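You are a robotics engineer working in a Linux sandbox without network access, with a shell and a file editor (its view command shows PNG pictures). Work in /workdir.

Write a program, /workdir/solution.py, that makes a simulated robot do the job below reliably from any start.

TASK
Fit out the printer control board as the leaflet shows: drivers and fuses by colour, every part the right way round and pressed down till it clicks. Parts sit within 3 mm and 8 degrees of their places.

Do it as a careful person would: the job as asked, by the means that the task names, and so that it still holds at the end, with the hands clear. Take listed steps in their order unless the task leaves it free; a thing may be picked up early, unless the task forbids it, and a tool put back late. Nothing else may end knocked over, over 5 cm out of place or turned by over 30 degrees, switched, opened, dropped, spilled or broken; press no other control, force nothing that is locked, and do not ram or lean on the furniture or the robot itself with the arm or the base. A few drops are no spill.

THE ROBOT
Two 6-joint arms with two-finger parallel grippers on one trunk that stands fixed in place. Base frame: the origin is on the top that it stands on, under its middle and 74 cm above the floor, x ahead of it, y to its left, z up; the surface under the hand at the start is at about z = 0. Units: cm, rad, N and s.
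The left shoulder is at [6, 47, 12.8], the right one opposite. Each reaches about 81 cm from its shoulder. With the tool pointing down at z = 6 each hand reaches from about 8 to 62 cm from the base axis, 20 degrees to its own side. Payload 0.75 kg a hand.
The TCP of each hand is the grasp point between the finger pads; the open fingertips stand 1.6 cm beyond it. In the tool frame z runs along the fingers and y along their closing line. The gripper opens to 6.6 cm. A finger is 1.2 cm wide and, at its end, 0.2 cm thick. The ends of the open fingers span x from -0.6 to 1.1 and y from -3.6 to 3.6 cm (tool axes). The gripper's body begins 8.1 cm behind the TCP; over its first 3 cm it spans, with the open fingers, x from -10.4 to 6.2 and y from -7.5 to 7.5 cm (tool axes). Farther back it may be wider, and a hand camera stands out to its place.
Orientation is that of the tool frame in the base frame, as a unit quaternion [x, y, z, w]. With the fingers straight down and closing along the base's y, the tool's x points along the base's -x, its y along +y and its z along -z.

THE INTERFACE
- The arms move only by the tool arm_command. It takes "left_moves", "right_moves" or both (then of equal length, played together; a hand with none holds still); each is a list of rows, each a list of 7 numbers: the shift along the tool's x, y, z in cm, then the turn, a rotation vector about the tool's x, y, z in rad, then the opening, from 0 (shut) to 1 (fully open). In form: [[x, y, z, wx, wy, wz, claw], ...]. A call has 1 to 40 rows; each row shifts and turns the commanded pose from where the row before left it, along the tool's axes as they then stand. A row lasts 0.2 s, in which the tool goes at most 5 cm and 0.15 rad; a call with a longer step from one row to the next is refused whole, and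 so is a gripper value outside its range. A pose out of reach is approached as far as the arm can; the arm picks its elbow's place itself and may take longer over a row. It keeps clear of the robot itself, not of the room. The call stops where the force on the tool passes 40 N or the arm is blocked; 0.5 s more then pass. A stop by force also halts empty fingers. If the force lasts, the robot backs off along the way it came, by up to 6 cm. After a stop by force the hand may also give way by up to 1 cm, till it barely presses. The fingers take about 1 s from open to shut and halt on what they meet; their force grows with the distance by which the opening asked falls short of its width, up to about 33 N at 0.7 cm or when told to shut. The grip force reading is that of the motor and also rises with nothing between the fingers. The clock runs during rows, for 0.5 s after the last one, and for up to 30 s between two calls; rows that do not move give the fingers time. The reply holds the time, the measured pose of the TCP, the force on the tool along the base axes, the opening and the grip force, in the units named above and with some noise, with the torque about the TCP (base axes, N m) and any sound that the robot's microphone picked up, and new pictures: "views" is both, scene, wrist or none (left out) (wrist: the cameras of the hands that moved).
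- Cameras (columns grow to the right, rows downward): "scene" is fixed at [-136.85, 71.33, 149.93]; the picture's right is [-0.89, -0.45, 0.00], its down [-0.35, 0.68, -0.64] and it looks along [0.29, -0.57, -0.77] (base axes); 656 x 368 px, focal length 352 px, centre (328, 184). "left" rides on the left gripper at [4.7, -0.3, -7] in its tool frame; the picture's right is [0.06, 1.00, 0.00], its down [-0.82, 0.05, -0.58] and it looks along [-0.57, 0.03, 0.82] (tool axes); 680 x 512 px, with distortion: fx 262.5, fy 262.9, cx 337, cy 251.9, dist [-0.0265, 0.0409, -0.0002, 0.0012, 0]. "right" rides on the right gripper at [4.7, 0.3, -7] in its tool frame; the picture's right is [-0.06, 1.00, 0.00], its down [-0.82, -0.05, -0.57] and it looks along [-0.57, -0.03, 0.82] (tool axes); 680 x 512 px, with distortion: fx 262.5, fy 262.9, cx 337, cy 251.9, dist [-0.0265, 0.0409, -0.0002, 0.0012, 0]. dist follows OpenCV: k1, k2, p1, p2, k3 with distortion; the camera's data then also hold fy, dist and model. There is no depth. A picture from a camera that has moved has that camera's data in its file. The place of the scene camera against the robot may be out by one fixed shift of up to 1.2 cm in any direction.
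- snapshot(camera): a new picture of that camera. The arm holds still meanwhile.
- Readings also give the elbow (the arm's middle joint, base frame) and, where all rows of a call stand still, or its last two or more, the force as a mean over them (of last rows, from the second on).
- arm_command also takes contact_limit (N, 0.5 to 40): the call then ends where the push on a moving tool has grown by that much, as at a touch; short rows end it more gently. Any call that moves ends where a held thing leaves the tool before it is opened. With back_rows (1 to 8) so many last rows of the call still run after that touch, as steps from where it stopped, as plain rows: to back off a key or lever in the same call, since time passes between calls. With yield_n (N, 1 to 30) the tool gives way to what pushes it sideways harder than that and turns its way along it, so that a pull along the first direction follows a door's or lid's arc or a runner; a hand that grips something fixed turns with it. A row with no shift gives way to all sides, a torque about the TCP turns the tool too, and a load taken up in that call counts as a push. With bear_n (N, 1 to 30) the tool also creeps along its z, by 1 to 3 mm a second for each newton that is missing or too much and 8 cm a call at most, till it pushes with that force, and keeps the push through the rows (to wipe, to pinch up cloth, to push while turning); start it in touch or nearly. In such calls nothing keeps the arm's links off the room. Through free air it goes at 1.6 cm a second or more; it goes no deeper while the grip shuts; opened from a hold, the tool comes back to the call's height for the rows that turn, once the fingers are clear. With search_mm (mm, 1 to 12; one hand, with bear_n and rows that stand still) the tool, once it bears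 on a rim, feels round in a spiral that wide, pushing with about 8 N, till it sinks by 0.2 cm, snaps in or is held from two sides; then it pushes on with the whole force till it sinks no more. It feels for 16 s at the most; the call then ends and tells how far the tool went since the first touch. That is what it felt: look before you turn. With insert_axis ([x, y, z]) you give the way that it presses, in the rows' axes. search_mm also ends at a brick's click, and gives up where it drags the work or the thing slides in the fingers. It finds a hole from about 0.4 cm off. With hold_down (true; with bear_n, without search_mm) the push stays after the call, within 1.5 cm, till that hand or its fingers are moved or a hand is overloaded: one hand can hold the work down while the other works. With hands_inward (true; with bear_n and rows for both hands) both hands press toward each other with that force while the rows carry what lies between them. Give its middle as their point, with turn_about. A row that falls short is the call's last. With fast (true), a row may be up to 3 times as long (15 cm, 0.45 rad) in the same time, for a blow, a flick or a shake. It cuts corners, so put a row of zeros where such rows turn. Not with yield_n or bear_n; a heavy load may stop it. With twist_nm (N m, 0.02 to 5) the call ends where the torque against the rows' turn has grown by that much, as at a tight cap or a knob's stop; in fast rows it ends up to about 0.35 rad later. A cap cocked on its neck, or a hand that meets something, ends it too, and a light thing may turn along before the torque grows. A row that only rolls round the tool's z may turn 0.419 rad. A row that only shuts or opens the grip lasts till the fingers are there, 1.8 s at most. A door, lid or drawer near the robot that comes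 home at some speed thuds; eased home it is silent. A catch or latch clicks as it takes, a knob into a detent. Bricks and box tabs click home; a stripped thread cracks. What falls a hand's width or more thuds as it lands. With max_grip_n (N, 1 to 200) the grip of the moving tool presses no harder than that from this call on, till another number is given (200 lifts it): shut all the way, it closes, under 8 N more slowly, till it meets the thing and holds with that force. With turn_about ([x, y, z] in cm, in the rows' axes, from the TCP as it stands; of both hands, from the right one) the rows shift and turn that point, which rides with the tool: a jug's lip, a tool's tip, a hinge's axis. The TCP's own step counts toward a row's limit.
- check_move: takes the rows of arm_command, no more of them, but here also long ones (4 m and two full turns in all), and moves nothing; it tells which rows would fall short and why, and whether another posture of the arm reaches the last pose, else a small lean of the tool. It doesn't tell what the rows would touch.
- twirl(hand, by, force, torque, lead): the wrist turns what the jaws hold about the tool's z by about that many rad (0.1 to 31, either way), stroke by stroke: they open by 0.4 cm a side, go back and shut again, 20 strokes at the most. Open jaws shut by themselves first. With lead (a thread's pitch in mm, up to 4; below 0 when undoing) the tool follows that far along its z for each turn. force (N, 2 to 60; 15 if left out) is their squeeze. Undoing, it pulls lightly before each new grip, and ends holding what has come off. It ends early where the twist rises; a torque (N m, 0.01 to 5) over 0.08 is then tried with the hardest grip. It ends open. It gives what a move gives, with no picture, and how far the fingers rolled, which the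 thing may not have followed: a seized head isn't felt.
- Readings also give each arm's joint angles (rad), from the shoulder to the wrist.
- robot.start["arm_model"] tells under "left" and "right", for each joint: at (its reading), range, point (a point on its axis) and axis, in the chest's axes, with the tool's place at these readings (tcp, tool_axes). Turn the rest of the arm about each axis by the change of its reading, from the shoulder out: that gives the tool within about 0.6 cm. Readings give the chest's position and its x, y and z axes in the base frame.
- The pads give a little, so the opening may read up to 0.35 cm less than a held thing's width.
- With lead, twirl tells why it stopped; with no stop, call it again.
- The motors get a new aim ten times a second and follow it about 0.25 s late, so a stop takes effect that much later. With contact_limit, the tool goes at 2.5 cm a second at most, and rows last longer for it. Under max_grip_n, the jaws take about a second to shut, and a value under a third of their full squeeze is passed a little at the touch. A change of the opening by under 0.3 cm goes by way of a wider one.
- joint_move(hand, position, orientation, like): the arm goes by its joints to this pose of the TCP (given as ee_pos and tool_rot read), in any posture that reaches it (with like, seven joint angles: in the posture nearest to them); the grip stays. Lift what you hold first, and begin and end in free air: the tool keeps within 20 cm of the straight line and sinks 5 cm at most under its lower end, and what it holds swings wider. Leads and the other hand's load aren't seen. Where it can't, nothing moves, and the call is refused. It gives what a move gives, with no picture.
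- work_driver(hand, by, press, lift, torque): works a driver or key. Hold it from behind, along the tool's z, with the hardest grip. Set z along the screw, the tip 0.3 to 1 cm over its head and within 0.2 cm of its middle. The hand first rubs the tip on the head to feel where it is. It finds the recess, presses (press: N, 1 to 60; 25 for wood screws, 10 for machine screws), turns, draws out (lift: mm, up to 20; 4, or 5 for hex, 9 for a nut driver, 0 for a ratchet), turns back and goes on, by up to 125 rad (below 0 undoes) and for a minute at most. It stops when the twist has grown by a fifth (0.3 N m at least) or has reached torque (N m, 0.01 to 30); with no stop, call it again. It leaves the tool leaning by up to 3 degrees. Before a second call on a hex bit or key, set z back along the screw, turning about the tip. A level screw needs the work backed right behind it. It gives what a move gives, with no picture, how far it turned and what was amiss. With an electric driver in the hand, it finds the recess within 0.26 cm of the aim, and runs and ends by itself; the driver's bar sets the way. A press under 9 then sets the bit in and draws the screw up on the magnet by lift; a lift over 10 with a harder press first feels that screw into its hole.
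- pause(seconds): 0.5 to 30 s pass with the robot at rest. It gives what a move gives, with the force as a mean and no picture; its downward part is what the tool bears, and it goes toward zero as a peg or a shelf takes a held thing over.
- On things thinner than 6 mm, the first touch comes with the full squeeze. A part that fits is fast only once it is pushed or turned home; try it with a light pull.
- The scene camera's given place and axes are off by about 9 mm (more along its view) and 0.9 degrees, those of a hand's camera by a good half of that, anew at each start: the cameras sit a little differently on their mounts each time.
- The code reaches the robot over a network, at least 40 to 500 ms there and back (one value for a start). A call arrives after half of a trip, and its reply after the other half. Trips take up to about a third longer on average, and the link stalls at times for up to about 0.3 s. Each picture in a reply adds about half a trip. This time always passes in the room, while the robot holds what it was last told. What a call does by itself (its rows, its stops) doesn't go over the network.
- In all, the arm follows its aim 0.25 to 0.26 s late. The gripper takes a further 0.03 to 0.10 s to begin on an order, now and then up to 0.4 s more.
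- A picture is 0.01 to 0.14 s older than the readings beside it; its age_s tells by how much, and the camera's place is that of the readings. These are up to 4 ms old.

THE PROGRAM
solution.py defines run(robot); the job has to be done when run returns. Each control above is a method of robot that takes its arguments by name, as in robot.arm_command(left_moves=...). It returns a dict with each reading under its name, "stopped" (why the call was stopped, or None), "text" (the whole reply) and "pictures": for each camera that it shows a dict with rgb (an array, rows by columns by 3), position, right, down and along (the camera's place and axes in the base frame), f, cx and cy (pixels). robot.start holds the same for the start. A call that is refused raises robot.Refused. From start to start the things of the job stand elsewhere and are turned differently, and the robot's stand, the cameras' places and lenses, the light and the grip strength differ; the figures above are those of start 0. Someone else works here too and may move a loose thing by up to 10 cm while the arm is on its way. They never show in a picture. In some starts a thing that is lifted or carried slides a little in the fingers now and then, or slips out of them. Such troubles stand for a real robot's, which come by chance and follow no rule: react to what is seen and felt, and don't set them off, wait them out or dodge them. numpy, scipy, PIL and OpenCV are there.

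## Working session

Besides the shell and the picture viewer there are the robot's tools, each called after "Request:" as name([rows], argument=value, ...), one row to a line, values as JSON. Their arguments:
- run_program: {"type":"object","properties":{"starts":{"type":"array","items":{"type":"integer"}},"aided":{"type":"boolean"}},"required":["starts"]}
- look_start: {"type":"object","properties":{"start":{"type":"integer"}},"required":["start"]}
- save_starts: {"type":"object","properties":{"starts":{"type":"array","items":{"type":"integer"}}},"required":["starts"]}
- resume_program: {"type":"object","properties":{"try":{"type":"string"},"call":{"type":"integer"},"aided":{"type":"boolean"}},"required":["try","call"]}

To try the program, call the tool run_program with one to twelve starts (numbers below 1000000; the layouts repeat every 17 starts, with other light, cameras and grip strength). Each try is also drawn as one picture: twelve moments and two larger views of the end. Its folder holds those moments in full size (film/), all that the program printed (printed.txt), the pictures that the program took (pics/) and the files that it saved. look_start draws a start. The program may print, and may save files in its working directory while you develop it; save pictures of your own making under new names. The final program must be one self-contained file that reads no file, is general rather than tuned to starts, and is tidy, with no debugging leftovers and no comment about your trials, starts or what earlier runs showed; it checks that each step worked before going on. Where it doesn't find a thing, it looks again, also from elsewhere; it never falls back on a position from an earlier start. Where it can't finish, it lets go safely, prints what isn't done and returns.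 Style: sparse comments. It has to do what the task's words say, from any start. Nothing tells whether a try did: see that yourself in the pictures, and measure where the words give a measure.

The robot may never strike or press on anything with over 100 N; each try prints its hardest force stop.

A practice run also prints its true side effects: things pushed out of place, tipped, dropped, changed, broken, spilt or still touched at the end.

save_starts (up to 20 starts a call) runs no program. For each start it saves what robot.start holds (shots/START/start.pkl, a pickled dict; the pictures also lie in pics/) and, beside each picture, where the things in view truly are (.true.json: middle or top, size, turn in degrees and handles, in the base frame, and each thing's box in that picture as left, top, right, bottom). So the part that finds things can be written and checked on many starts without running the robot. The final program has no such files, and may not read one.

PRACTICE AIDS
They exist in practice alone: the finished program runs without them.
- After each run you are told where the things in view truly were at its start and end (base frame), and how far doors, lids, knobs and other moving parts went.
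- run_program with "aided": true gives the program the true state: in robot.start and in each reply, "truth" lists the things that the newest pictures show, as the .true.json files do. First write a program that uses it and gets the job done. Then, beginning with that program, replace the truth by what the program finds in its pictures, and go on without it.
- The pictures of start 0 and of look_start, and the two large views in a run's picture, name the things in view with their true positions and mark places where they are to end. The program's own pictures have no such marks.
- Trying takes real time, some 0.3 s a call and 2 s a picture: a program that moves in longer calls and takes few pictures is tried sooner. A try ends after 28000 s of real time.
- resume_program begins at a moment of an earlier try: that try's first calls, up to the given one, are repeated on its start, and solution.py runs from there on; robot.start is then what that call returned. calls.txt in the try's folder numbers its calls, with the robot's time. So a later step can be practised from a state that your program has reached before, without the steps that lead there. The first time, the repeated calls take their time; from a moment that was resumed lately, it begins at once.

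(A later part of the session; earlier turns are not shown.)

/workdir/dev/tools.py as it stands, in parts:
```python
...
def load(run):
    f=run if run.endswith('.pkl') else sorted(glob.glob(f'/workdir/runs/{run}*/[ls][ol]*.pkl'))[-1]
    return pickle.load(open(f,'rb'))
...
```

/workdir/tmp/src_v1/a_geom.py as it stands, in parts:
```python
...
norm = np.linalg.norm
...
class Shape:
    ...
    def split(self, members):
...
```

```bash
cd /workdir && cat dev/v_pt.py; cat dev/calls.py | head -30; cat runs/041_start95/pics/668_left.json | head -c 600; ls shots | head -50 | tr '\n' ' '; sed -n 1,12p runs/041_start95/calls.txt | cut -c1-200
```

```text
from replay import *
from g_scene import *
R=Run('runs/%s/log.pkl'%sys.argv[1]); p=np.array(eval(sys.argv[2]),float); ims=[]
a,b=map(int,sys.argv[3].split(':'))
for i in range(a,b):
    if not R.L[i]['pictures']: continue
    v=R.view(i); q=v.project(carry(inv(v.camera),p))
    if 0<q[0]<680 and 0<q[1]<512:
        im=np.clip(v.rgb,0,255).astype(np.uint8).copy(); cv2.circle(im,tuple(q.astype(int).tolist()),22,(255,0,255),1); cv2.putText(im,str(i),(5,25),0,.8,(255,255,0),2); ims.append(cv2.resize(im,None,fx=.75,fy=.75,interpolation=cv2.INTER_AREA)); print(i,q.round(),v.camera[:3,3].round())
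ims=ims[:6]; ims+=[0*ims[0]]*(-len(ims)%3)
cv2.imwrite('tmp/v.png',np.vstack([np.hstack(ims[k:k+3]) for k in range(0,len(ims),3)])[...,::-1])
from replay import *
import builtins,sys; builtins.say=lambda *a,**k:None
f=lambda v,n=1:'['+' '.join('%.*f'%(n,x) for x in v)+']'
for spec in sys.argv[1:]:
    d,a,b,name=spec.split(':'); R=Run('/workdir/runs/%s/slim.pkl'%d); L=R.L; print(spec)
    for i in range(int(a),int(b)+1):
        e=L[i]; side='left' if 'left_moves' in e['args'] or e['args'].get('hand')=='left' else 'right'; A=R.arms[side]; A.read(e)
        t=[t for t in e.get('truth') or [] if name in t['name']]
        print(i,e['call'][0],len(e['args'].get(side+'_moves',[])),side[0],f(A.joints,2),f(A.hand()[:3,3],2),f(e[side+'_force'],0),'w',e[side+'_width'],*[f(n['miss'][:3]*10) for k,n in e.get('notes',[]) if k=='settle'],*[(x['centre'],x['tilt'],x['yaw']) for x in t[:1]],(e['stopped'] or '')[:20],e.get('heard') or '')
{"position": [36.71, -1.11, 10.77], "right": [0.3171, 0.9484, 0.0043], "down": [0.6045, -0.2056, 0.7697], "along": [0.7308, -0.2415, -0.6385], "f": 262.5, "cx": 337.0, "cy": 251.9, "fy": 262.9, "dist": [-0.0265, 0.0409, -0.0002, 0.0012, 0], "model": "radial", "age_s": 0.049}0 1 10 11 12 13 14 15 16 2 3 4 5 6 7 8 9 1 1.9 s joint_move
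2 4.0 s joint_move
3 6.6 s arm_command
4 9.2 s arm_command
5 11.8 s arm_command
6 14.7 s arm_command
7 17.2 s arm_command
8 19.6 s arm_command
9 23.8 s arm_command
10 27.9 s arm_command
11 33.9 s arm_command
12 38.5 s arm_command
```

```bash
cd /workdir && cat src/f_space.py src/h_plan.py
```

```text
from e_board import *

# ---------------------------------------------------------------- free space and ways through it

# Balls (x, y, z, radius) that cover the gripper's rail, camera, bracket and wrist.
BODY = np.array([(x, y, -9.2, 0.8) for x in (-2.1, 1.4) for y in np.linspace(-7.3, 7.3, 9)]
                + [(x, y, z, 0.8) for x, z in ((3.5, -9), (5, -8.5), (5.7, -9.6)) for y in (-0.9, 0.9)]
                + [(x, y, z, 1.2) for x, z in ((-5, -10.3), (-7.3, -10.5), (-9.4, -11), (-10.7, -13), (-11, -15.5))
                   for y in (-2.6, 0, 2.6)]
                + [(0, y, -11.5, 2.2) for y in (-6, 6)] + [(0, 0, z, 5.2) for z in (-15, -19, -23)])


@functools.lru_cache
def hand_balls(width):
    rings = np.vstack([finger(width, side, (0, 0.4, 0.9, 1.5, 2.2, 3, 4, 5.2, 6.8)) for side in (-1, 1)])
    points = np.linspace(rings[:, :2], rings[:, 2:], 4).reshape(-1, 3)
    return np.vstack([np.c_[points, -0.05 * points[:, 2]], BODY])


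def hand_boxes(hand, width):
    return [(hand, ball[:3] - 0.9 * ball[3] - 0.8, ball[:3] + 0.9 * ball[3] + 0.8, "black") for ball in hand_balls(width)]


class Space:
    """Obstacles as boxes, each a frame with its least and most corner and its colour."""

    def __init__(self, boxes):
        frames, lo, hi, self.colours = map(np.array, zip(*boxes))
        self.axes, self.halves = frames[:, :3, :3], (hi - lo) / 2
        self.middles = frames[:, :3, 3] + np.einsum("kij,kj->ki", self.axes, (lo + hi) / 2)

    def cast(self, origin, rays):
        """For each ray, the colour that it meets first and after how many of its lengths."""
        ahead, spokes = rays.mean(0) / norm(rays.mean(0)), self.middles - origin
        spread = np.arccos(np.min(rays @ ahead / norm(rays, axis=1)) - 1e-9)
        aside = norm(np.cross(spokes, ahead), axis=1) * np.cos(spread) - spokes @ ahead * np.sin(spread)
        near = aside < norm(self.halves, axis=1)
        start, way = -spokes[near, None] @ self.axes[near], rays @ self.axes[near] + 1e-9
        middle, half = -start / way, abs(self.halves[near, None] / way)
        enter, leave = np.maximum.reduce((middle - half).T).T, np.minimum.reduce((middle + half).T).T
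        lengths = np.where((0 < enter) & (enter < leave), enter, np.inf)
        return self.colours[near][lengths.argmin(0)], lengths.min(0)

    def distances(self, points, which=slice(None)):
        beyond = abs((points - self.middles[which, None]) @ self.axes[which]) - self.halves[which, None]
        return norm(np.maximum(beyond, 0), axis=2) + np.minimum(beyond.max(2), 0)

    def room(self, T, balls, enough=3.0):
        """How far balls that ride with a frame stay from the nearest obstacle."""
        points = carry(T, balls[:, :3])
        extent = (abs(self.axes) @ self.halves[..., None])[..., 0] + enough
        near = (abs(points - self.middles[:, None]) < extent[:, None] + balls[:, 3:]).all(2)
        boxes, used = near.any(1), near.any(0)
        return (self.distances(points[used], boxes) - balls[used, 3]).min(initial=enough)


def lifted(arm, joints, height, righting):
    """Joint readings that bring a hand up to a height, upright by a share, and in as far as it must come."""
    hand = arm.hand(joints)
    inward = (np.array([24, 22 * arm.sign, 0]) - hand[:3, 3]) * (1, 1, 0)
    for pull in 0.35 * righting + np.arange(0, 0.6, 0.03):
        shift = pull * inward + max(height - hand[2, 3], 0) * Z
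        found = arm.reach(nudge(hand, np.r_[shift, righting * np.cross(Z, hand[:3, 2])]))
        if found is not None and abs(found - joints).max() < 2:
            return found
    return joints - 0.02 * max(height - hand[2, 3], 0) * np.eye(6)[1]


def route(arm, goal, space, opening):
    """The lowest way to the goal that keeps the hand and its load well clear."""
    balls = np.vstack([hand_balls(arm.width), hand_balls(opening), np.c_[arm.load, np.zeros(len(arm.load))]])
    ends = [arm.hand(joints) for joints in (arm.joints, goal)]
    rooms, tips = np.array([space.room(end, balls) for end in ends]), np.array(ends)[:, :3, 3]
    best = (-np.inf, [])
    for height, righting in ((0, 0), (5, 0), (8, 0), (11, 0), (10, 0.4), (14, 0.7), (19, 1)):
        path = arm.sweep([arm.joints, *(lifted(arm, joints, height, righting) for joints in (arm.joints, goal)), goal])
        hands = [arm.hand(q) for a, b in zip([arm.joints] + path, path) for q in ((a + b) / 2, b)]
        spare = min(space.room(hand, balls) - min(2, *(rooms - 0.3 + 0.2 * norm(tips - hand[:3, 3], axis=1)))
                    for hand in hands)
        best = max(best, (spare, path), key=lambda option: option[0])
        if spare >= 0:
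            break
    return best[1]
from g_scene import *

# ---------------------------------------------------------------- choosing a grasp


@functools.lru_cache
def grasps(kind):
    """Ways to hold a part, in families of one width and direction: (width, hands in the part's frame, costs)."""
    shape, families = kind.shape, []
    for axis in (0, 1):
        across, width = 1 - axis, float(shape.size[axis])
        outer = shape.boxes[shape.boxes[:, 1, axis] > shape.hi[axis] - 0.05]
        face = np.zeros((3600, 3))
        face[:, [across, 2]] = (np.indices((60, 60)).reshape(2, -1).T + 0.5) / 60
        face = (shape.lo + face * shape.size) * (1 - np.eye(3)[axis])
        inside = (outer[:, None, 0] < face) & (face < outer[:, None, 1])
        face = face[inside[..., [across, 2]].all(2).any(0)]
        for sign, tilt in itertools.product((1, -1), np.arange(-180, 180, 7.5) * DEG):
            closing = sign * np.eye(3)[axis]
            along = rot(tilt * closing) @ -Z
            R = np.c_[np.cross(closing, along), closing, along]
            x, _, z = (face @ R).T
            tips = np.array([(x.mean() + side, 0, z.min() + depth) for side in (0, -0.25, 0.25, -0.5, 0.5)
                             for depth in (0.2, 0.27, 0.34, 0.42, 0.5, 0.6, 0.7, 0.8, 0.9, 1.05, 1.2, 1.5)])
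            back, aside = tips[:, 2:] - z, x - tips[:, :1]
            touch = (back > 0) & (aside > -0.485 - 0.36 * back) & (aside < 0.485 + 0.2 * back)
            area = touch.sum(1) * shape.size[across] * shape.size[2] / 3600
            off_axis = abs(touch @ face[:, across]) / (touch.sum(1) + 1)
            costs = 1 / np.sqrt(np.minimum(area, 1.2) + 1e-3) + 1.5 * off_axis + 0.15 * back.max(1)
            costs += 2 * np.maximum(back.min(1) - 0.25, 0) + 0.3 * abs(tips[:, 0] - x.mean())
            order = [k for k in np.argsort(costs) if area[k] > 0.03]
            if order:
                families.append((width, np.array([frame(R @ tips[k], R) for k in order]), costs[order]))
    return families


def strain(arm, hand):
    """A cost for a slanted hand, a straight elbow or wrist, and joints near their ends; infinite out of reach."""
    slant = np.arccos(max(-1, min(-hand[2, 2], 1))) / DEG
    joints = arm.reach(hand, 0.05) if slant < 62 else None
    if joints is None or arm.reach(raised(hand, 3), 0.02) is None:
        return np.inf
    straightness = np.exp((LIMITS[:, 0] - joints) / 0.25) @ (0, 0, 2, 0, 0.4, 0)
    return (slant / 42) ** 2 + straightness + 0.5 * np.exp(-abs(joints[:, None] - LIMITS) / 0.2).sum()


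def roomy(space, hands, width):
    """For some hands close to each other, whether there is room for them, shut on a part."""
    balls = hand_balls(width)
    if space.room(hands[0], balls) < -1.5:
        return np.zeros(len(hands), bool)
    tips = (balls[balls[:, 2] > -0.5, :3] @ hands[:, :3, :3].mT + hands[:, None, :3, 3]).reshape(-1, 3)
    near = space.distances(tips[:1])[:, 0] < 5
    return space.distances(tips, near).min(0, initial=1).reshape(len(hands), -1).min(1) > 0.06


def squeeze(space, hand, width):
    """A cost for how tight it is where the open hand comes straight down, and the opening that suits best."""
    options = [(np.inf, width)]
    for play in (0.55, 0.35, 0.2):
        balls, room = hand_balls(width + 2 * play), 0.4
        for height in (0, 0.5, 1.2, 2.4):
            room = min(room, space.room(raised(hand, height), balls, 0.4))
            if room < 0.03:
                break
        else:
            options.append((0.1 / (room + 0.05) + 0.12 / play, width + 2 * play))
            if room > 0.39:
                break
    return min(options)


# A part on the table is planned for as if this much higher, since the fingertips may graze the mat.
GRAZE = 0.1
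# A part held by so thin a side shows only its edge, which is best seen a little aslant, against a plain ground.
THIN = 0.25
NO_PLAN = SimpleNamespace(cost=np.inf)
COST = operator.attrgetter("cost")


def plan_moves(arms, kind, start, goals, space, failed=()):
    """For each goal, the cheapest arm and grasp that take a part there; grasps like those that failed cost more."""
    usable, plans = [], []
    for width, hands, costs in grasps(kind):
        if (start @ hands[0])[2, 2] < -0.45 and (fits := roomy(space, start @ hands, width)).any():
            costs = costs[fits] + sum(np.exp(-norm(gap(hands[0], grasp)[3:]) / 0.5) for grasp in failed)
            usable += [(arm, width, hands[fits], first + costs, {})
                       for arm in arms if (first := strain(arm, start @ hands[fits][0])) < np.inf]
    for goal in goals:
        best = NO_PLAN
        seconds = [strain(arm, goal @ hands[0]) + 5 * (width < THIN) * max(abs((goal @ hands[0])[2, 0] + 0.15) - 0.15, 0)
                   for arm, width, hands, *_ in usable]
        for second, (arm, width, hands, costs, taking) in sorted(zip(seconds, usable), key=lambda each: each[0] + each[1][3][0]):
            for k in np.flatnonzero(roomy(space, goal @ hands, width))[:16] if second + costs[0] + 0.9 < best.cost else ():
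                if k not in taking and second + costs[k] + 0.9 < best.cost:
                    taking[k] = squeeze(space, start @ hands[k], width)
                if k in taking and (cost := second + costs[k] + taking[k][0]) + 0.45 < best.cost:
                    leaving, loose = squeeze(space, goal @ hands[k], width)
                    if cost + leaving < best.cost and strain(arm, start @ hands[k]) + strain(arm, goal @ hands[k]) < np.inf:
                        best = SimpleNamespace(cost=cost + leaving, arm=arm, grasp=hands[k], width=width,
                                               wide=taking[k][1], loose=loose, goal=goal)
        plans.append(best)
    return plans


def stopovers(kind, spots):
    """Poses in which a part rests on the table, each with a cost for how easily it would tip."""
    for up in UPS[:6]:
        heights = kind.shape.vertices @ up
        slender = np.ptp(heights) / sorted(np.ptp(kind.shape.vertices[heights < heights.min() + 0.16], axis=0) + 0.01)[1]
        if slender < 3.5:
            for spot, R in itertools.product(spots, [lying(up, yaw) for yaw in YAWS]):
                yield 0.3 * slender, frame(spot + (np.ptp(heights) / 2 + GRAZE) * Z - R @ kind.shape.middle, R)


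def plan_stopover(arms, kind, start, seats, space, spots, failed):
    """The move to the pose on the table from which, even if it lands askew, a part gets best to its seat."""
    costs, poses = zip(*stopovers(kind, spots))
    onward = np.min([list(map(COST, plan_moves(arms, kind, seat, poses, space))) for seat in seats], 0)
    askew = grey_dilation(np.minimum(onward, 30).reshape(-1, len(YAWS)), (1, 3), mode="wrap").ravel()
    plans = plan_moves(arms, kind, start, poses, space, failed)
    costs = [0.5 * plan.cost + cost + 9 * (norm(gap(pose, start)) < 0.7) for plan, cost, pose in zip(plans, costs, poses)]
    best = np.argmin(costs + np.minimum(onward, 30) + 0.1 * askew)
    return plans[best], onward[best]


# ---------------------------------------------------------------- freeing a part that is stuck

BACK = frame(-8 * Z)


def plan_pull(arms, kind, start, holder, pose, boxes, failed):
    """A grasp on a part in a holder, with the pose in which the other, shut hand keeps the holder from tipping up."""
    def leverage(spot):
        return min((holder.hi[k] + sign * spot[k]) / max(holder.hi[k] + sign * point[k], 0.1) for k in (0, 1) for sign in (1, -1))

    def possible(hand):
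        in_reach = strain(helper, hand) + strain(helper, hand @ BACK) < np.inf and helper.reach(hand @ BACK)[0] < 1.4
        return in_reach and space.room(raised(hand, 0.4), hand_balls(0)) > 0.15

    arm, helper = sorted(arms, key=lambda arm: norm(arm.shoulder - start[:3, 3]))
    point, space, steps = (inv(pose) @ start)[:3, 3], Space(boxes), np.arange(-7, 7.1)
    away = np.arctan2(*(start[:3, 3] - helper.shoulder)[1::-1])
    turns = [facing(away + yaw * DEG, lean * DEG) @ rot(roll * DEG * Z)
             for lean in (-45, -35) for yaw in (0, -25, 25) for roll in range(0, 360, 45)]
    spots = [np.array([x, y, 0.6]) for x in steps for y in steps if abs(x) < holder.hi[0] - 1 and norm((x, y) - point[:2]) > 3]
    for spot in sorted(spots, key=leverage, reverse=True)[:25]:
        hands = filter(possible, (frame(carry(pose, spot), R) for R in turns))
        for hand in sorted(hands, key=lambda hand: (carry(hand, BODY[:, :3]) @ rot(away * Z)[:, 0]).max())[:1]:
            taken = Space(boxes + hand_boxes(raised(hand, 0.5), 0) + hand_boxes(raised(hand, 1.5), 0))
            plan = plan_moves([arm], kind, start, [raised(start, 1)], taken, failed)[0]
            if plan.cost < 9:
                plan.helper, plan.holding = helper, hand
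                return plan
    return NO_PLAN


def over_pcb(points):
    return (abs(points[..., :2]) < PLATE.boxes[1, 1, :2] + 0.1).all(-1)


def way_off(outline, fingers, space):
    """The cost and the steps of the way that slides points of a part and of the fingers off the PCB."""
    pivot, step = outline.mean(0) * (1, 1, 0), 0.125
    cells = np.dstack(np.meshgrid(np.arange(-14, 14, step), np.arange(-10, 10, step), 0, indexing="ij")) + pivot % step
    points, yaws = np.vstack([outline, fingers]) - pivot, np.arange(-5, 6) * 15 * DEG
    rooms = {z: space.distances(cells.reshape(-1, 3) + z * Z).min(0).reshape(cells.shape[:2]) for z in set(points[:, 2].round(2))}
    tolls, free = [], []
    for turned in (points @ rot(-yaw * Z) for yaw in yaws):
        room = np.min([np.roll(rooms[z], -np.rint(point[:2] / step).astype(int), (0, 1))
                       for point, z in zip(turned, points[:, 2].round(2))], 0)
        tolls.append(step * (1 + (0.25 / np.maximum(room + 0.05, 0.02)) ** 2))
        free.append(~np.any([over_pcb(cells + point) for point in turned[:len(outline)]], 0))
    (columns, rows), tolls = cells.shape[:2], np.ravel(tolls)
    lengths = {1: 1, rows: 1, rows - 1: 1.4, rows + 1: 1.4, rows * columns: 2}
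    graph = diags([(tolls[k:] + tolls[:-k]) / 2 * length for k, length in lengths.items()], list(lengths), format="csr")
    costs, onward, _ = dijkstra(graph, False, np.flatnonzero(free), True, min_only=True)
    nodes = [len(yaws) // 2 * rows * columns + norm(cells - pivot, axis=2).argmin()]
    while onward[nodes[-1]] >= 0:
        nodes.append(onward[nodes[-1]])
    return costs[nodes[0]], [frame(cells[i, j], rot(yaws[k] * Z)) @ frame(-pivot)
                             for k, i, j in zip(*np.unravel_index(nodes, np.shape(free)))]


def plan_slide(arms, kind, start, board, space, fittings, failed):
    """The arm, the upright grasp on a part's top and the hand's way that bring the part off the board."""
    shape, best = kind.shape, NO_PLAN
    top = shape.boxes[shape.boxes[:, 1, 2] > shape.hi[2] - 0.45]
    lo, hi = top[:, 0].min(0), top[:, 1].max(0)
    corners = carry(inv(board) @ start, ring(*shape.middle[:2], *shape.size[:2], 0)) * (1, 1, 0) + (PCB + 0.05) * Z
    outline = np.linspace(corners, np.roll(corners, 1, 0), 6, endpoint=False).reshape(-1, 3)
    lowest = max(lo[2], PCB - start[2, 3]) + 0.1
    for axis, height in itertools.product((0, 1), {max(min(lowest + up, hi[2] - 0.3), lowest) for up in (0, 0.25, 0.65)}):
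        width, closing = float(hi[axis] - lo[axis]), np.eye(3)[axis]
        hands = [frame((*(lo + hi)[:2] / 2, height), np.c_[np.cross(Z, sign * closing), sign * closing, -Z]) for sign in (1, -1)]
        if squeeze(space, start @ hands[0], width)[0] == np.inf:
            continue
        fingers = carry(inv(board) @ start @ hands[0], hand_balls(width)[:, :3])
        toll, steps = way_off(outline, fingers[fingers[:, 2] < 3], fittings)
        for arm, hand in itertools.product(arms, hands):
            way = [board @ step @ inv(board) @ start @ hand for step in steps]
            sideways = sum(abs((b - a)[:3, 3] @ a[:3, 0]) for a, b in zip(way, way[1:])) / (0.125 * len(way))
            taking, wide = squeeze(space, way[0], width)
            cost = 0.15 * toll + taking + 2 * sideways + 0.6 / (hi[2] - height) + max(strain(arm, each) for each in way)
            cost += sum(norm(gap(hand, grasp)) < 0.2 for grasp in failed) * 1.5
            best = min(best, SimpleNamespace(cost=cost, arm=arm, grasp=hand, width=width, wide=wide, loose=wide, way=way), key=COST)
    return best
```

```bash
cd /workdir && cat src/i_bench.py
```

```text
from h_plan import *

# ---------------------------------------------------------------- what is known of the bench, and looking at it

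TABLE = (np.eye(4), (-50, -99, -5), (99, 99, 0), "mat")
ROBOT = [(np.eye(4), (-9, -5.5, 0), (4.6, 5.5, 40), "mat")] + [
    (on_table(6, y, yaw * DEG), (-radius, -0.42 * radius, 0), (radius, 0.42 * radius, top), "black")
    for y in (-47, 47) for radius, top in ((7.5, 18), (10.5, 2)) for yaw in (0, 45, 90, 135)]
SURE = 1.9
LOOKOUTS = {"left": [(37, 28), (37, 17), (37, 6), (17, 6), (17, 17), (19, 26)],
            "right": [(37, -42), (37, -31), (37, -20), (37, -9), (16, -9), (14, -20), (16, -29), (24, -41)]}
# Close looks: how the hand leans, and where the top of the part is in the hand's frame.
STANCES = [(-15, (0.5, 0, 2.2)), (0, (-1.5, 0, 2.4)), (0, (0.5, 0, 4.5)), (18, (-0.5, 0, 3)), (-30, (0.5, 0, 4)),
           (35, (0, 0, 4))]


class Trouble(Exception):
    """A step that did not work."""


class Part:
    def __init__(self, name, kind, seat, base=None):
        self.name, self.kind, self.seat, self.base = name, kind, seat, base
        self.pose = self.held = None
        self.seen = self.fitted = self.clicked = self.pressed = self.cleared = False
        self.grip = self.searches = self.offers = 0
        self.failed, self.leads, self.not_at, self.trouble = [], [], [], "not reached"

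    @property
    def middle(self):
        return carry(self.pose, self.kind.shape.middle)

    def doubt(self, lead):
        return -lead.promise * 0.6 ** sum(norm((lead.middle - point)[:2]) < 1.5 for point in self.not_at)

    def mistaken_for(self, other):
        """Whether this part has only been guessed at, in the place that is now taken to be another's."""
        placed = isinstance(other, Part) and other.held is None and self.pose is not None and other.pose is not None
        return placed and not self.seen and norm((self.middle - other.middle)[:2]) < 1.5

    def box(self):
        margin = 0.15 * (self.held is not None)
        return self.pose, self.kind.shape.lo - margin, self.kind.shape.hi + margin, self.kind.colour


def parts_in_order():
    """The leaflet's steps."""
    def plugged(name):
        return Part(name, KINDS[name], frame((*SOCKETS[name].middle[:2], PCB)))

    drivers = [plugged(f"{colour} driver") for colour in DRIVER_X]
    sinks = [Part(f"heat sink of the {each.name}", KINDS["heat sink"], raised(each.seat, 0.76), each) for each in drivers]
    others = ["radio", *(f"{colour} fuse" for colour in FUSE_X), "wide plug", "narrow plug", "relay", "stick", "card"]
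    return [*drivers, *sinks, *map(plugged, others)]


class Bench:
    def __init__(self, robot):
        self.arms = [Arm(robot, side) for side in ("left", "right")]
        self.board, self.parts = Board(self.arms), parts_in_order()
        self.holders, self.leaflets, self.clutter, self.lookouts = {}, [], [], []
        self.working = None

    def boxes(self, *without):
        boxes = [TABLE, *ROBOT, *self.leaflets, *self.clutter]
        if self.board.place is not None:
            boxes += [box for shape in (PLATE, *FITTINGS) if shape not in without for box in shape.placed(self.board.pose)]
        boxes += [box for number, pose in self.holders.items() if number not in without for box in HOLDERS[number].placed(pose)]
        return boxes + [part.box() for part in self.parts
                        if part.pose is not None and part not in without and not any(map(part.mistaken_for, without))]

    def space(self, *without):
        return Space(self.boxes(*without))

    def free_spots(self, part):
        """Places on the mat near the board with much room round them."""
        room = cv2.distanceTransform((~footprint(self.boxes(part)[1:], 0)).astype(np.uint8), cv2.DIST_L2, 5) * CELL
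        worth, spots = np.minimum(room, 4) - 0.06 * norm((GRID - (30, 0)) * (1, 2), axis=2), []
        for _ in range(3):
            spots.append(np.r_[GRID.reshape(-1, 2)[worth.argmax()], 0])
            worth[norm(GRID - spots[-1][:2], axis=2) < 10] = -9
        return spots

    @staticmethod
    def parked(arm):
        return arm.reach(frame((27, 36 * arm.sign, 20), facing(-60 * arm.sign * DEG)))

    @staticmethod
    def travel(arm, joints, space, opening, views="none"):
        if stopped := arm.follow(route(arm, joints, space, opening), opening, views):
            raise Trouble(stopped)

    def go(self, arm, joints, opening=None, views="none"):
        """Moves an arm through free air, the other one out of the way."""
        if joints is None:
            raise Trouble("out of reach")
        if self.working not in (None, arm):
            self.go(self.working, self.parked(self.working), OPEN)
        self.working, opening = arm, arm.opening if opening is None else opening
        self.travel(arm, joints, self.space(*(part for part in self.parts if part.held is not None)), opening, views)

    def look(self, arm, joints):
        self.go(arm, joints, OPEN, views="wrist")
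        return arm.view()

    def get_bearings(self):
        """Looks over the whole bench with both hands, and calibrates the arms on the board."""
        views, near = [], []
        for arm in self.arms:
            arm.jump(self.parked(arm))
        for arm in self.arms:
            own = [self.look(arm, arm.reach(frame((x, y, 15.5), facing(-90 * arm.sign * DEG)))) for x, y in LOOKOUTS[arm.side]]
            arm.learn_camera(own)
            views += own
            own = [view for view in own if abs(view.camera[1, 3]) < 26]
            self.board.locate(own)
            for yaw, lean, roll in np.array([(-90, -25, 0), (-10, 0, 15), (-160, -10, -15)]) * DEG:
                R = facing(yaw * arm.sign, lean) @ rot(roll * arm.sign * X)
                joints = arm.reach(frame(self.board.pose[:3, 3] + (0, 3 * arm.sign, 2) - R @ (2.5, 0, 8), R))
                if joints is not None:
                    own.append(self.look(arm, joints))
                    views.append(own[-1])
            near += own
        fitting = self.board.measure(near)
        say("board", self.board.place * (1, 1, 57.3), fitting)  # DEV
        note("calib", place=self.board.place, arms={a.side: dict(errors=a.errors, gain=a.gain, blur=a.blur, mount=a.mount) for a in self.arms})  # DEV
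        if fitting < 3:
            raise Trouble("the board was not found")
        for view in views:
            view.camera = view.arm.camera(view.joints)
            self.lookouts.append((view.arm, view.joints))
        return views

    def candidates(self, views, kinds, allowed=True):
        """What might be a part of some kinds in some pictures, each with its promise."""
        trays = [HOLDERS[number].placed(pose)[0] for number, pose in self.holders.items()]
        chart = Chart(views, 1 + 1.3 * footprint(PLATE.placed(self.board.pose), 0) + 0.6 * footprint(trays, 0))
        allowed = allowed & ~footprint(ROBOT + self.leaflets, 1) & (abs(GRID - (28, -6)) < (29, 43)).all(2)
        bulky = Space(ROBOT + [box for box in self.clutter if min(box[2][:2]) > 1.75])
        known, space, found = self.boxes(), self.space(), []
        for kind in kinds:
            for point in chart.spots(kind.colour, known, allowed)[:12]:
                if best := best_views(views, point, 3):
                    lead = recognise(best, kind, point, space, False, self.slots(kind, point))
                    lead.promise = max(lead.score + 2, 0.1) * (0.4 if bulky.distances(point[None]).min() < 1.5 else 1)
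                    if lead.fit < 0.2:
                        lead.pose, lead.middle = frame(point - 0.7 * Z), point
                    found.append(lead)
        return found

    def take_stock(self, views):
        """Finds the holders, the leaflet, the loose parts and what else lies about."""
        loose = [part for part in self.parts if not part.fitted]
        for part in loose:
            part.pose, part.seen = None, False
        chart = Chart(views, 0.6)
        self.holders, self.leaflets, self.clutter = self.holders | chart.holders(), chart.leaflets(), []
        self.clutter = chart.clutter(self.boxes()[1:])
        found = self.candidates(views, dict.fromkeys(part.kind for part in loose))
        for part in loose:
            part.leads = [lead for lead in found if lead.kind is part.kind]
            if part.kind.name == "card" and 0 in self.holders and not part.not_at:
                part.pose = self.holders[0] @ SLOTS["card"][0]
        for part, lead in sorted(((part, lead) for part in loose for lead in part.leads), key=lambda pair: Part.doubt(*pair)):
            free = all(other.pose is None or norm((other.middle - lead.middle)[:2]) > 1.5 for other in loose)
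            if part.pose is None and lead.fit > 0.2 and free:
                part.pose, part.leads = lead.pose, [other for other in part.leads if other is not lead]
        self.clutter = []
        self.clutter = chart.clutter(self.boxes()[1:])
        note("stock", views=[v.index for v in views], boxes=self.boxes())  # DEV

    def slots(self, kind, point):
        """The poses near a point in which a part would stand in the holder or in the board."""
        poses = [self.board.pose @ part.seat for part in self.parts if part.kind is kind and not part.fitted]
        poses += [self.holders[0] @ slot for slot in SLOTS.get(kind.name.split()[-1], ()) if 0 in self.holders]
        return [T for T in poses if norm((T[:3, 3] - point)[:2]) < 2]

    def viewpoint(self, part, views):
        """An arm and its joints for a close, free look at a part from another side than before."""
        point = part.middle
        top = np.r_[point[:2], max(carry(part.pose, part.kind.shape.corners)[:, 2].max(), 1.2)]
        others, space, options = self.space(part), self.space(), []
        sides = [(view.camera[:2, 3] - point[:2]) / (view.camera[2, 3] - point[2]) for view in views]
        for arm, yaw, (rank, (lean, spot)) in itertools.product(self.arms, range(0, 360, 20), enumerate(STANCES)):
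            R = facing(yaw * DEG, lean * DEG)
            hand = frame(top - R @ spot, R)
            joints = arm.reach(hand, 0.05)
            if joints is not None and all(view.arm is arm for view in views):
                eye = arm.camera(joints)[:3, 3]
                alike = sum(np.exp(-(norm((eye - point)[:2] / (eye - point)[2] - side) / 0.55) ** 2) for side in sides)
                travel = 0.15 * abs(joints - arm.joints).max() + 0.5 * (arm is not self.working) - 0.05 * arm.sign * point[1]
                from_behind = part.kind.marked_in_front * part.pose[:3, 1] @ (eye - point) / norm(eye - point)
                options.append((0.15 * rank + 4 * alike + travel + 1.5 * from_behind, arm, joints, hand, eye))
        best = (np.inf, None, None)
        for cost, arm, joints, hand, eye in sorted(options, key=lambda option: option[0]):
            if cost < best[0] and space.room(hand, hand_balls(OPEN)) > 0.9:
                hidden = others.cast(eye, ring(*point[:2], 1.6, 1.6, (point[2] + top[2]) / 2) - eye)[1] < 0.97
                best = min(best, (cost + 3 * hidden.mean(), arm, joints), key=lambda option: option[0])
        return best[1:]

    def place_holders(self, views, point):
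        """Corrects the poses of the holders near a point by their slots."""
        for number, pose in self.holders.items():
            if Space(HOLDERS[number].placed(pose)).distances(point[None]).min() < 3:
                space, T = self.space(number), pose
                prior = inv(doubt_about(pose[:3, 3], pose, np.eye(3), (0.4, 0.4, 0.02), (0.001, 0.001, 0.04)))
                for resolution in (4, 10):
                    slots = [slot for slot in map(Shape, zip(HOLDERS[number].solids[1:]))]
                    pairs = [(Crop(view, carry(T, slot.middle), 3, resolution, space), slot)
                             for slot in slots for view in best_views(views, carry(T, slot.middle), 2)]
                    T = refine(pairs, T, prior, pose, slack=0.05)[0]
                say("holder", number, gap(T, pose)[[0, 1, 5]] * (10, 10, 57), quiet=True)  # DEV
                self.holders[number] = on_table(*T[:2, 3], heading(T))

    def outdone(self, part, found, views):
        """Whether a larger part of a like colour explains the same pixels better."""
        if part.kind.name not in RIVALS:
            return False
        kind = KINDS[RIVALS[part.kind.name]]
        rival = recognise(views, kind, found.middle, self.space(part), True, [])
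        space = Space([TABLE, (rival.pose, kind.shape.lo - 0.3, kind.shape.hi + 0.3, kind.colour)])
        eyes = [view.camera[:3, 3] for view in views]
        say("rival", rival.score / found.score, [space.cast(eye, (found.middle - eye)[None])[0][0] for eye in eyes], quiet=True)  # DEV
        return rival.score > found.score and all(space.cast(eye, (found.middle - eye)[None])[0] == kind.colour for eye in eyes)

    def examine(self, part):
        """Takes close looks at where a part is thought to be, till they leave no doubt; gives what they show."""
        kind, views = part.kind, [self.look(*self.viewpoint(part, []))]
        while len(views) < 4:
            views.append(self.look(*self.viewpoint(part, views)))
            if len(views) == 2:
                self.place_holders(views, part.middle)
            for _ in range(2):
                point = part.middle
                found = recognise(views, kind, point, self.space(part), True, self.slots(kind, point), [part.pose])
                report("exam", part, found, views, point=point, boxes=self.boxes(part), hints=[part.pose, *self.slots(kind, point)])  # DEV
                if found.belief < 0.6 * SURE or self.outdone(part, found, views):
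                    return SimpleNamespace(belief=0)
                part.pose = found.pose
                if norm((found.middle - point)[:2]) < 0.9:
                    break
            if found.belief > SURE and found.lead > 0.5:
                break
        return found

    def follow_leads(self, part, count):
        """Examines a part's pose and its likeliest leads, and keeps the best; less is asked after each vain search."""
        leads = sorted(part.leads, key=part.doubt)
        poses, part.leads = [part.pose] * (part.pose is not None) + [lead.pose for lead in leads[:count]], leads[count:]
        best = SimpleNamespace(belief=max(SURE - 0.25 * part.searches, 1.4), pose=None)
        for part.pose in poses:
            point, found = part.middle, self.examine(part)
            best = max(best, found, key=lambda each: each.belief)
            if best.belief > SURE:
                break
            part.not_at.append(point)
        part.pose, part.seen = best.pose, best.pose is not None
        if part.seen:
            self.clutter = [box for box in self.clutter if Space([box]).distances(part.middle[None]).min() > 0.3]
            for other in self.parts:
                other.pose = None if other.mistaken_for(part) else other.pose
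        return part.seen

    def find(self, part):
        """Makes sure of a part's pose: where it was, else near by, else anywhere."""
        if part.pose is not None:
            last = part.middle
            if self.follow_leads(part, 0 if part.seen else min(sum(lead.promise > 3 for lead in part.leads), 2)):
                return
            nearest = sorted(self.lookouts, key=lambda at: norm(carry(at[0].hand(at[1]), 15 * Z - 2 * X) - last))[:4]
            views = [self.look(*at) for at in sorted(nearest, key=lambda at: at[0] is not self.working)]
            part.leads += self.candidates(views, [part.kind], norm(GRID - last[:2], axis=2) < 15)
        if not self.follow_leads(part, 5):
            part.searches += 1
            self.take_stock([self.look(*at) for at in self.lookouts])
            raise Trouble("not found")

    def board_in(self, view):
        """The board's pose as one picture shows it."""
        pose, pairs = self.board.pose, []
        for owner, shape in self.board.features.items():
            point = carry(pose, shape.middle)
            if norm(point - view.camera[:3, 3]) < 22 and view.window(carry(inv(view.camera) @ pose, shape.corners), 0):
                pairs.append((Crop(view, point, norm(shape.size) / 2 + 0.8, 40, self.space(owner)), shape))
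        hand = view.arm.hand(view.joints)
        prior = inv(doubt_about(hand[:3, 3], pose, np.eye(3), 0.15, 0.006))
        found = refine(pairs, refine(pairs, pose, prior, rounds=4, soften=1.5)[0], prior, pose, slack=0.025)[0]
        return found if norm(gap(inv(found) @ hand, inv(pose) @ hand)[:3]) < 0.5 else pose

    def track(self, part, view, pivot, axes, shifts, turns, starts=(0,)):
        """Fits a part in one picture, near where it is thought to be, from the best of some starts along the first axis."""
        kind, patches = part.kind, [Patch(view, part.kind, part.middle, 40, self.space(part))]
        doubt = doubt_about(pivot, part.pose, axes, shifts, turns)
        start = max((frame(shift * axes[:, 0]) @ part.pose for shift in starts), key=lambda T: judge(patches, kind, T).score)
        return adjust(patches, kind, adjust(patches, kind, start, doubt, soften=1.5).pose, doubt, part.pose)
```

```bash
cd /workdir && cat > dev/v_pics.py <<'E'
import sys,glob,json,cv2,numpy as np
d=sys.argv[1]; p=np.array(eval(sys.argv[2]),float); a,b=map(int,sys.argv[3].split(':')); r=float(sys.argv[4]) if len(sys.argv)>4 else 5
mx=float(sys.argv[5]) if len(sys.argv)>5 else 30
ims=[]
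for f in sorted(glob.glob(f'/workdir/runs/{d}/pics/*.json')):
    n=f.split('/')[-1]
    if 'true' in n or 'scene' in n: continue
    i=int(n.split('_')[0])
    if not a<=i<b: continue
    j=json.load(open(f)); R=np.array([j['right'],j['down'],j['along']]); q=R@(p-j['position'])
    if q[2]<2 or np.linalg.norm(q)>mx: continue
    u=q[:2]/q[2]*j['f']+(j['cx'],j['cy'])
    if 20<u[0]<660 and 20<u[1]<492:
        im=cv2.imread(f[:-4]+'png'); s=r/q[2]*j['f']; k=150/s
        M=np.array([[k,0,150-k*u[0]],[0,k,150-k*u[1]]]); c=cv2.warpAffine(im,M,(300,300),flags=cv2.INTER_CUBIC)
        cv2.putText(c,n[:5],(3,18),0,.6,(0,255,255),2); ims.append(c)
print(len(ims))
if len(ims)>20: ims=[ims[int(k)] for k in np.linspace(0,len(ims)-1,20)]
ims+=[0*ims[0]]*(-len(ims)%5)
cv2.imwrite('/workdir/tmp/v.png',np.vstack([np.hstack(ims[k:k+5]) for k in range(0,len(ims),5)]))
E
./py dev/v_pics.py 041_start95 "(43,-3.3,1)" 0:700 6 25
```

```text
123
```

View /workdir/tmp/v.png

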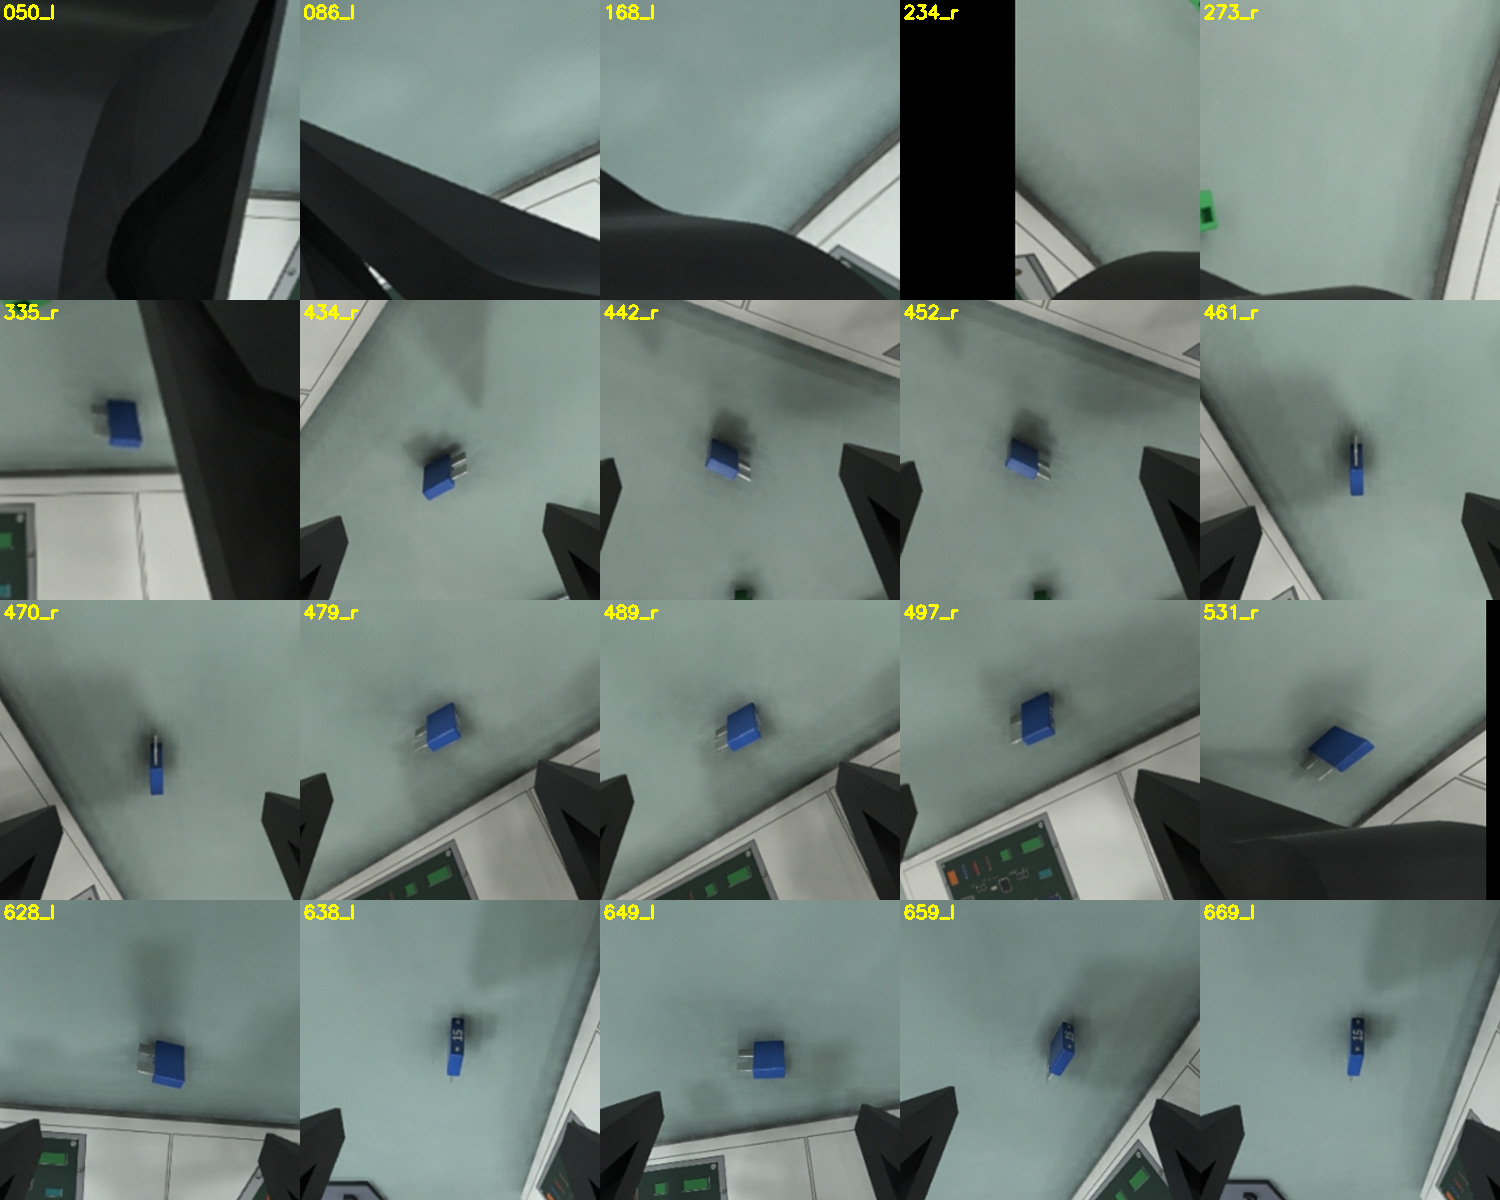

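```bash
cd /workdir && sed -n 60,260p src/d_arm.py
```

```text
        R = forearm @ rot(q4 * Z) @ rot(q5 * Y) @ rot(q6 * Z)
        elbow = self.shoulder + UPPER_ARM * base @ (np.sin(q2 + CRANK), 0, np.cos(q2 + CRANK))
        return frame(elbow + FOREARM * forearm[:, 2] + WRIST * R[:, 2], R)

    @staticmethod
    def offsets(joints, errors):
        upper, fore = np.sin(joints[1] + CRANK), np.sin(joints[1] + joints[2])
        return errors[:6] + (0, errors[12] * (0.6 * upper + 0.4 * fore), errors[13] * fore, 0, 0, 0)

    def hand(self, joints=None, errors=None):
        joints, errors = self.joints if joints is None else joints, self.errors if errors is None else errors
        return self.tool(joints + self.offsets(joints, errors)) @ TIPS

    def lens(self, errors=None):
        errors = self.errors if errors is None else errors
        return self.mount @ frame(errors[6:9], rot(errors[9:12]))

    def camera(self, joints, errors=None):
        return self.hand(joints, errors) @ self.lens(errors)

    def reach(self, hand, spare=0.0):
        """The joint readings that put the hand there, or None."""
        tool = hand @ inv(TIPS)
        wrist = tool[:3, 3] - WRIST * tool[:3, 2] - self.shoulder
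        cosine = (wrist @ wrist - UPPER_ARM ** 2 - FOREARM ** 2) / (2 * UPPER_ARM * FOREARM)
        bend, q1 = np.arccos(np.clip(cosine, -1, 1)), np.arctan2(wrist[1], wrist[0])
        upper = np.arctan2(norm(wrist[:2]), wrist[2]) - np.arctan2(np.sin(bend), UPPER_ARM / FOREARM + np.cos(bend))
        R = (rot(q1 * Z) @ rot((upper + bend) * Y)).T @ tool[:3, :3]
        joints = self.mirror * (q1, upper - CRANK, bend + CRANK, np.arctan2(R[1, 2], R[0, 2]),
                                np.arccos(np.clip(R[2, 2], -1, 1)), np.arctan2(R[2, 1], -R[2, 0]))
        joints = joints - self.offsets(joints, self.errors)
        return joints if (LIMITS[:, 0] + spare < joints).all() and (joints < LIMITS[:, 1] - spare).all() else None

    def jacobian(self, point):
        ride = inv(self.hand()) @ frame(point)
        return slopes_of(lambda joints: gap(self.hand(joints) @ ride, frame(point)), self.joints)

    def read(self, reply):
        self.reply, self.width, self.force = reply, reply[self.side + "_width"], np.array(reply[self.side + "_force"])
        joints = np.delete(reply[self.side + "_joint angles"], 2)
        tool = frame(reply[self.side + "_ee_pos"], Rotation.from_quat(reply[self.side + "_tool_rot"]).as_matrix())
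        J = slopes_of(lambda q: gap(self.tool(q), tool), joints)
        noise = np.diag([100.0, 100, 100, 1, 1, 1])
        self.joints = joints + J.T @ np.linalg.solve(J @ J.T + noise, gap(tool, self.tool(joints)))
        for self.sound in re.findall("snap|click|pop", str(reply.get("heard"))):
            say("heard", self.sound, quiet=True)  # DEV
            self.latches += 1 if self.clicked else -1
            self.pops += [] if self.clicked else [(self.hand(), self.width)]

    @property
    def clicked(self):
        return self.sound in ("snap", "click")

    @staticmethod
    def friction(joints):
        """The middle and half width of the band by which each joint may stay behind its aim."""
        out = np.sin(joints[1] + CRANK)
        return np.array([[0.3, -11.5 - 15.8 * out, -6, 1.5, -1, -0.4], [2.6, 9 + 7.8 * out, 5.3, 2.7, 3.3, 2]]) / 1000

    def jump(self, joints):
        """Goes by the joints; unlike rows, this leaves no doubt about the motors' aim."""
        self.aim, self.bias = joints + self.friction(joints)[0], np.zeros(6)
        tool = self.tool(self.aim)
        try:
            self.read(self.robot.joint_move(hand=self.side, position=tool[:3, 3].tolist(),
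                                            orientation=Rotation.from_matrix(tool[:3, :3]).as_quat().tolist(),
                                            like=np.insert(self.aim, 2, 0).tolist()))
        except self.robot.Refused:
            say("jump refused")  # DEV
            self.aim = self.joints + self.friction(self.joints)[0]
        self.learn(False)

    def learn(self, sliding):
        middle, half = self.friction(self.joints)
        lag = self.aim - self.joints - middle
        self.way = np.where(sliding, self.way, np.clip((lag - self.bias) / half, -1, 1))
        self.bias = np.clip(lag - self.way * half, -0.012, 0.012)

    def send(self, aims, opening=None, views="none"):
        """Takes the motors' aim through a list; tells why the arm stopped early, if it did."""
        self.opening = self.opening if opening is None else opening
        rows = []
        for aim in aims:
            step = inv(self.tool(self.aim)) @ self.tool(aim)
            count = int(max(norm(step[:3, 3]) / 4.95, norm(rotvec(step)) / 0.149)) + 1
            turn, self.aim = rotvec(step) / count, aim
            rows += [[*rot(-k * turn) @ step[:3, 3] / count, *turn] for k in range(count)]
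        rows = [[*map(float, row), float(self.opening / OPEN)] for row in rows + [[0] * 6]]
        while rows:
            now, rows = rows[:40], rows[40:]
            self.read(self.robot.arm_command(**{self.side + "_moves": now}, views="none" if rows else views))
            if stopped := self.reply["stopped"]:
                say("STOP", stopped[:90], self.force)  # DEV
                self.jump(self.joints)
                return stopped
        return None

    def follow(self, path, opening=None, views="none"):
        """Takes the joints through a list of readings, aiming as far ahead as their friction needs."""
        start = last = self.joints
        aims = []
        for joints in path:
            (middle, half), moving = self.friction(joints), abs(joints - last) > 2e-4
            self.way, last = np.where(moving, np.sign(joints - last), self.way), np.where(moving, joints, last)
            self.bias = self.bias * (abs(joints - start) < 0.06)
            aims.append(joints + middle + self.bias + self.way * half)
        stopped = self.send(aims, opening, views)
        if not stopped:
            self.learn((self.joints - start) * self.way > 1e-3)
        return stopped

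    def guide(self, point, shift, shakes):
        """Lowers a point of the hand by the shoulder and steers it (x, y, z, yaw) by the wrist, shaken free of friction."""
        used, step = [1, 3, 4, 5], np.zeros(6)
        step[used] = np.linalg.solve(self.jacobian(point)[np.ix_((0, 1, 2, 5), used)], shift)
        way = self.way * (1, 0, 1, 0, 0, 0) + (0, 1, 0, 0, 0, 0)
        start, self.way = self.aim + (way - self.way) * self.friction(self.joints)[1], way
        parts = np.minimum(np.arange(1, len(shakes) + 1) / (len(shakes) - 1), 1)
        stopped = self.send([start + part * step + shake * SHAKE for part, shake in zip(parts, shakes)])
        self.learn(not stopped)
        return stopped

    def push(self, joints, point, force, offsets=(0,)):
        """Bears on something with a force while the motors' aim goes through some offsets."""
        (middle, half), J = self.friction(joints), self.jacobian(point)
        way = np.tanh(20 * np.linalg.solve(J, np.r_[force, 0, 0, 0]))
        aim = joints + middle + 0.7 * way * half + force @ J[:3] / STIFFNESS
        stopped = self.send([aim + offset for offset in offsets])
        self.bias = np.zeros(6)
        return stopped

    def relax(self, opening=None, views="none"):
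        """Takes all push out of the joints, and then moves the fingers."""
        self.way, self.bias = np.zeros((2, 6))
        return self.send([self.joints + self.friction(self.joints)[0]], opening, views)

    def line(self, goal, start=None, stride=1.5):
        """The joint readings along a straight way of the hand, as far as it is in reach."""
        start = self.hand() if start is None else start
        way = gap(goal, start)
        count = 1 + 1.6 * max(norm(way[:3]) / stride, norm(way[3:]) / 0.12)
        path = [self.reach(nudge(start, way * part), -0.02) for part in eased(count)]
        return list(itertools.takewhile(lambda joints: joints is not None, path))

    def sweep(self, stops):
        """The joint readings, a row apart, along even turns of the joints from stop to stop."""
        fine = np.vstack([stops[0], *(np.linspace(a, b, 9)[1:] for a, b in zip(stops, stops[1:]))])
        tools = [self.tool(joints) for joints in fine]
        ways = [gap(a, b) for a, b in zip(tools, tools[1:])]
        rows = np.cumsum([0] + [max(norm(way[:3]) / 3.6, norm(way[3:]) / 0.125, 1e-6) for way in ways])
        count = int(rows[-1]) + 4
        pace = np.minimum(np.minimum(0.4 * np.arange(1, count + 1), 0.12 * np.arange(count, 0, -1) ** 1.8), 1)
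        return list(np.array([np.interp(np.cumsum(pace) / pace.sum() * rows[-1], rows, joint) for joint in fine.T]).T)

    def trim(self, goal):
        """The small step toward a pose that is surest, given that a joint which turns back has play."""
        J, miss = self.jacobian(goal[:3, 3]) * LEVERS[:, None], gap(goal, self.hand()) * LEVERS
        play, options = self.friction(self.joints)[1], []
        for used in map(np.array, itertools.product((0, 1), repeat=6)):
            step = np.linalg.solve((J * used).T @ (J * used) + 0.5 * np.eye(6), (J * used).T @ miss)
            doubt = used * play * (0.1 + 0.2 * abs(np.sign(step) - self.way))
            options.append((((miss - J @ step) ** 2).sum() + ((J * doubt) ** 2).sum(), step))
        return min(options, key=lambda option: option[0])[1]

    def settle(self, goal, tolerance):
        """Goes straight to a pose and, unless it touches down, corrects what friction leaves; tells how far off it ends."""
        stopped = self.follow(self.line(goal, stride=0.8))
        for left in range(3, -1, -1):
            miss = norm(gap(goal, self.hand()) * LEVERS)
            note("settle", miss=gap(goal, self.hand()), left=left, bias=self.bias, way=self.way)  # DEV
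            if stopped or miss < tolerance or not left or self.force[2] > 10:
                return miss
            step = self.trim(goal)
            self.way = self.way * np.where(abs(step) > 2e-4, 1, 0.4)
            stopped = self.follow([self.joints + step])

    def view(self):
        pictures = self.reply["pictures"] or self.robot.snapshot(camera=self.side)["pictures"]
        view = View(pictures[self.side])
        view.index = note("view", side=self.side, joints=self.joints, width=self.width)  # DEV
        view.arm, view.joints, view.opening = self, self.joints, self.width
        return self.develop(view)

    def develop(self, view):
        view.rgb *= self.gain
        view.blur, view.clear, view.camera = self.blur, view.inside.copy(), self.camera(view.joints)
        for side, (backs, margin) in itertools.product((-1, 1), (((0, 2.5), 2), ((2.5, 5), 4), ((5, 8), 6))):
            view.blank(view.clear, carry(inv(self.lens()), finger(view.opening, side, backs).reshape(-1, 3)), margin)
        return view

    def learn_camera(self, views):
        """Takes the colour cast from the mat, and the blur and the camera's place from the open fingers."""
        pixels = np.vstack([smooth(view.rgb, 2)[:240:4, ::4].reshape(-1, 3) for view in views]) + 1
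        red, blue = np.log(pixels[:, ::2] / pixels[:, 1:2]).T
        mat = pixels[(-0.3 < red) & (red < -0.05) & (-0.2 < blue) & (blue < 0.1) & (red + blue < -0.1)]
        self.gain = MAT / np.median(mat[mat[:, 1] > 0.7 * np.percentile(mat[:, 1], 80)], 0)
        green = np.sort([view.rgb[..., 1] for view in views], 0)[-2] * self.gain[1]
        calm, square = cv2.medianBlur(green, 5), np.ones((9, 9))
        light = np.maximum(smooth(cv2.dilate(calm, square), 1), 90)
        dark = np.minimum(smooth(cv2.erode(calm, square), 1), 45)
        shade = (green - dark) / (light - dark)
```

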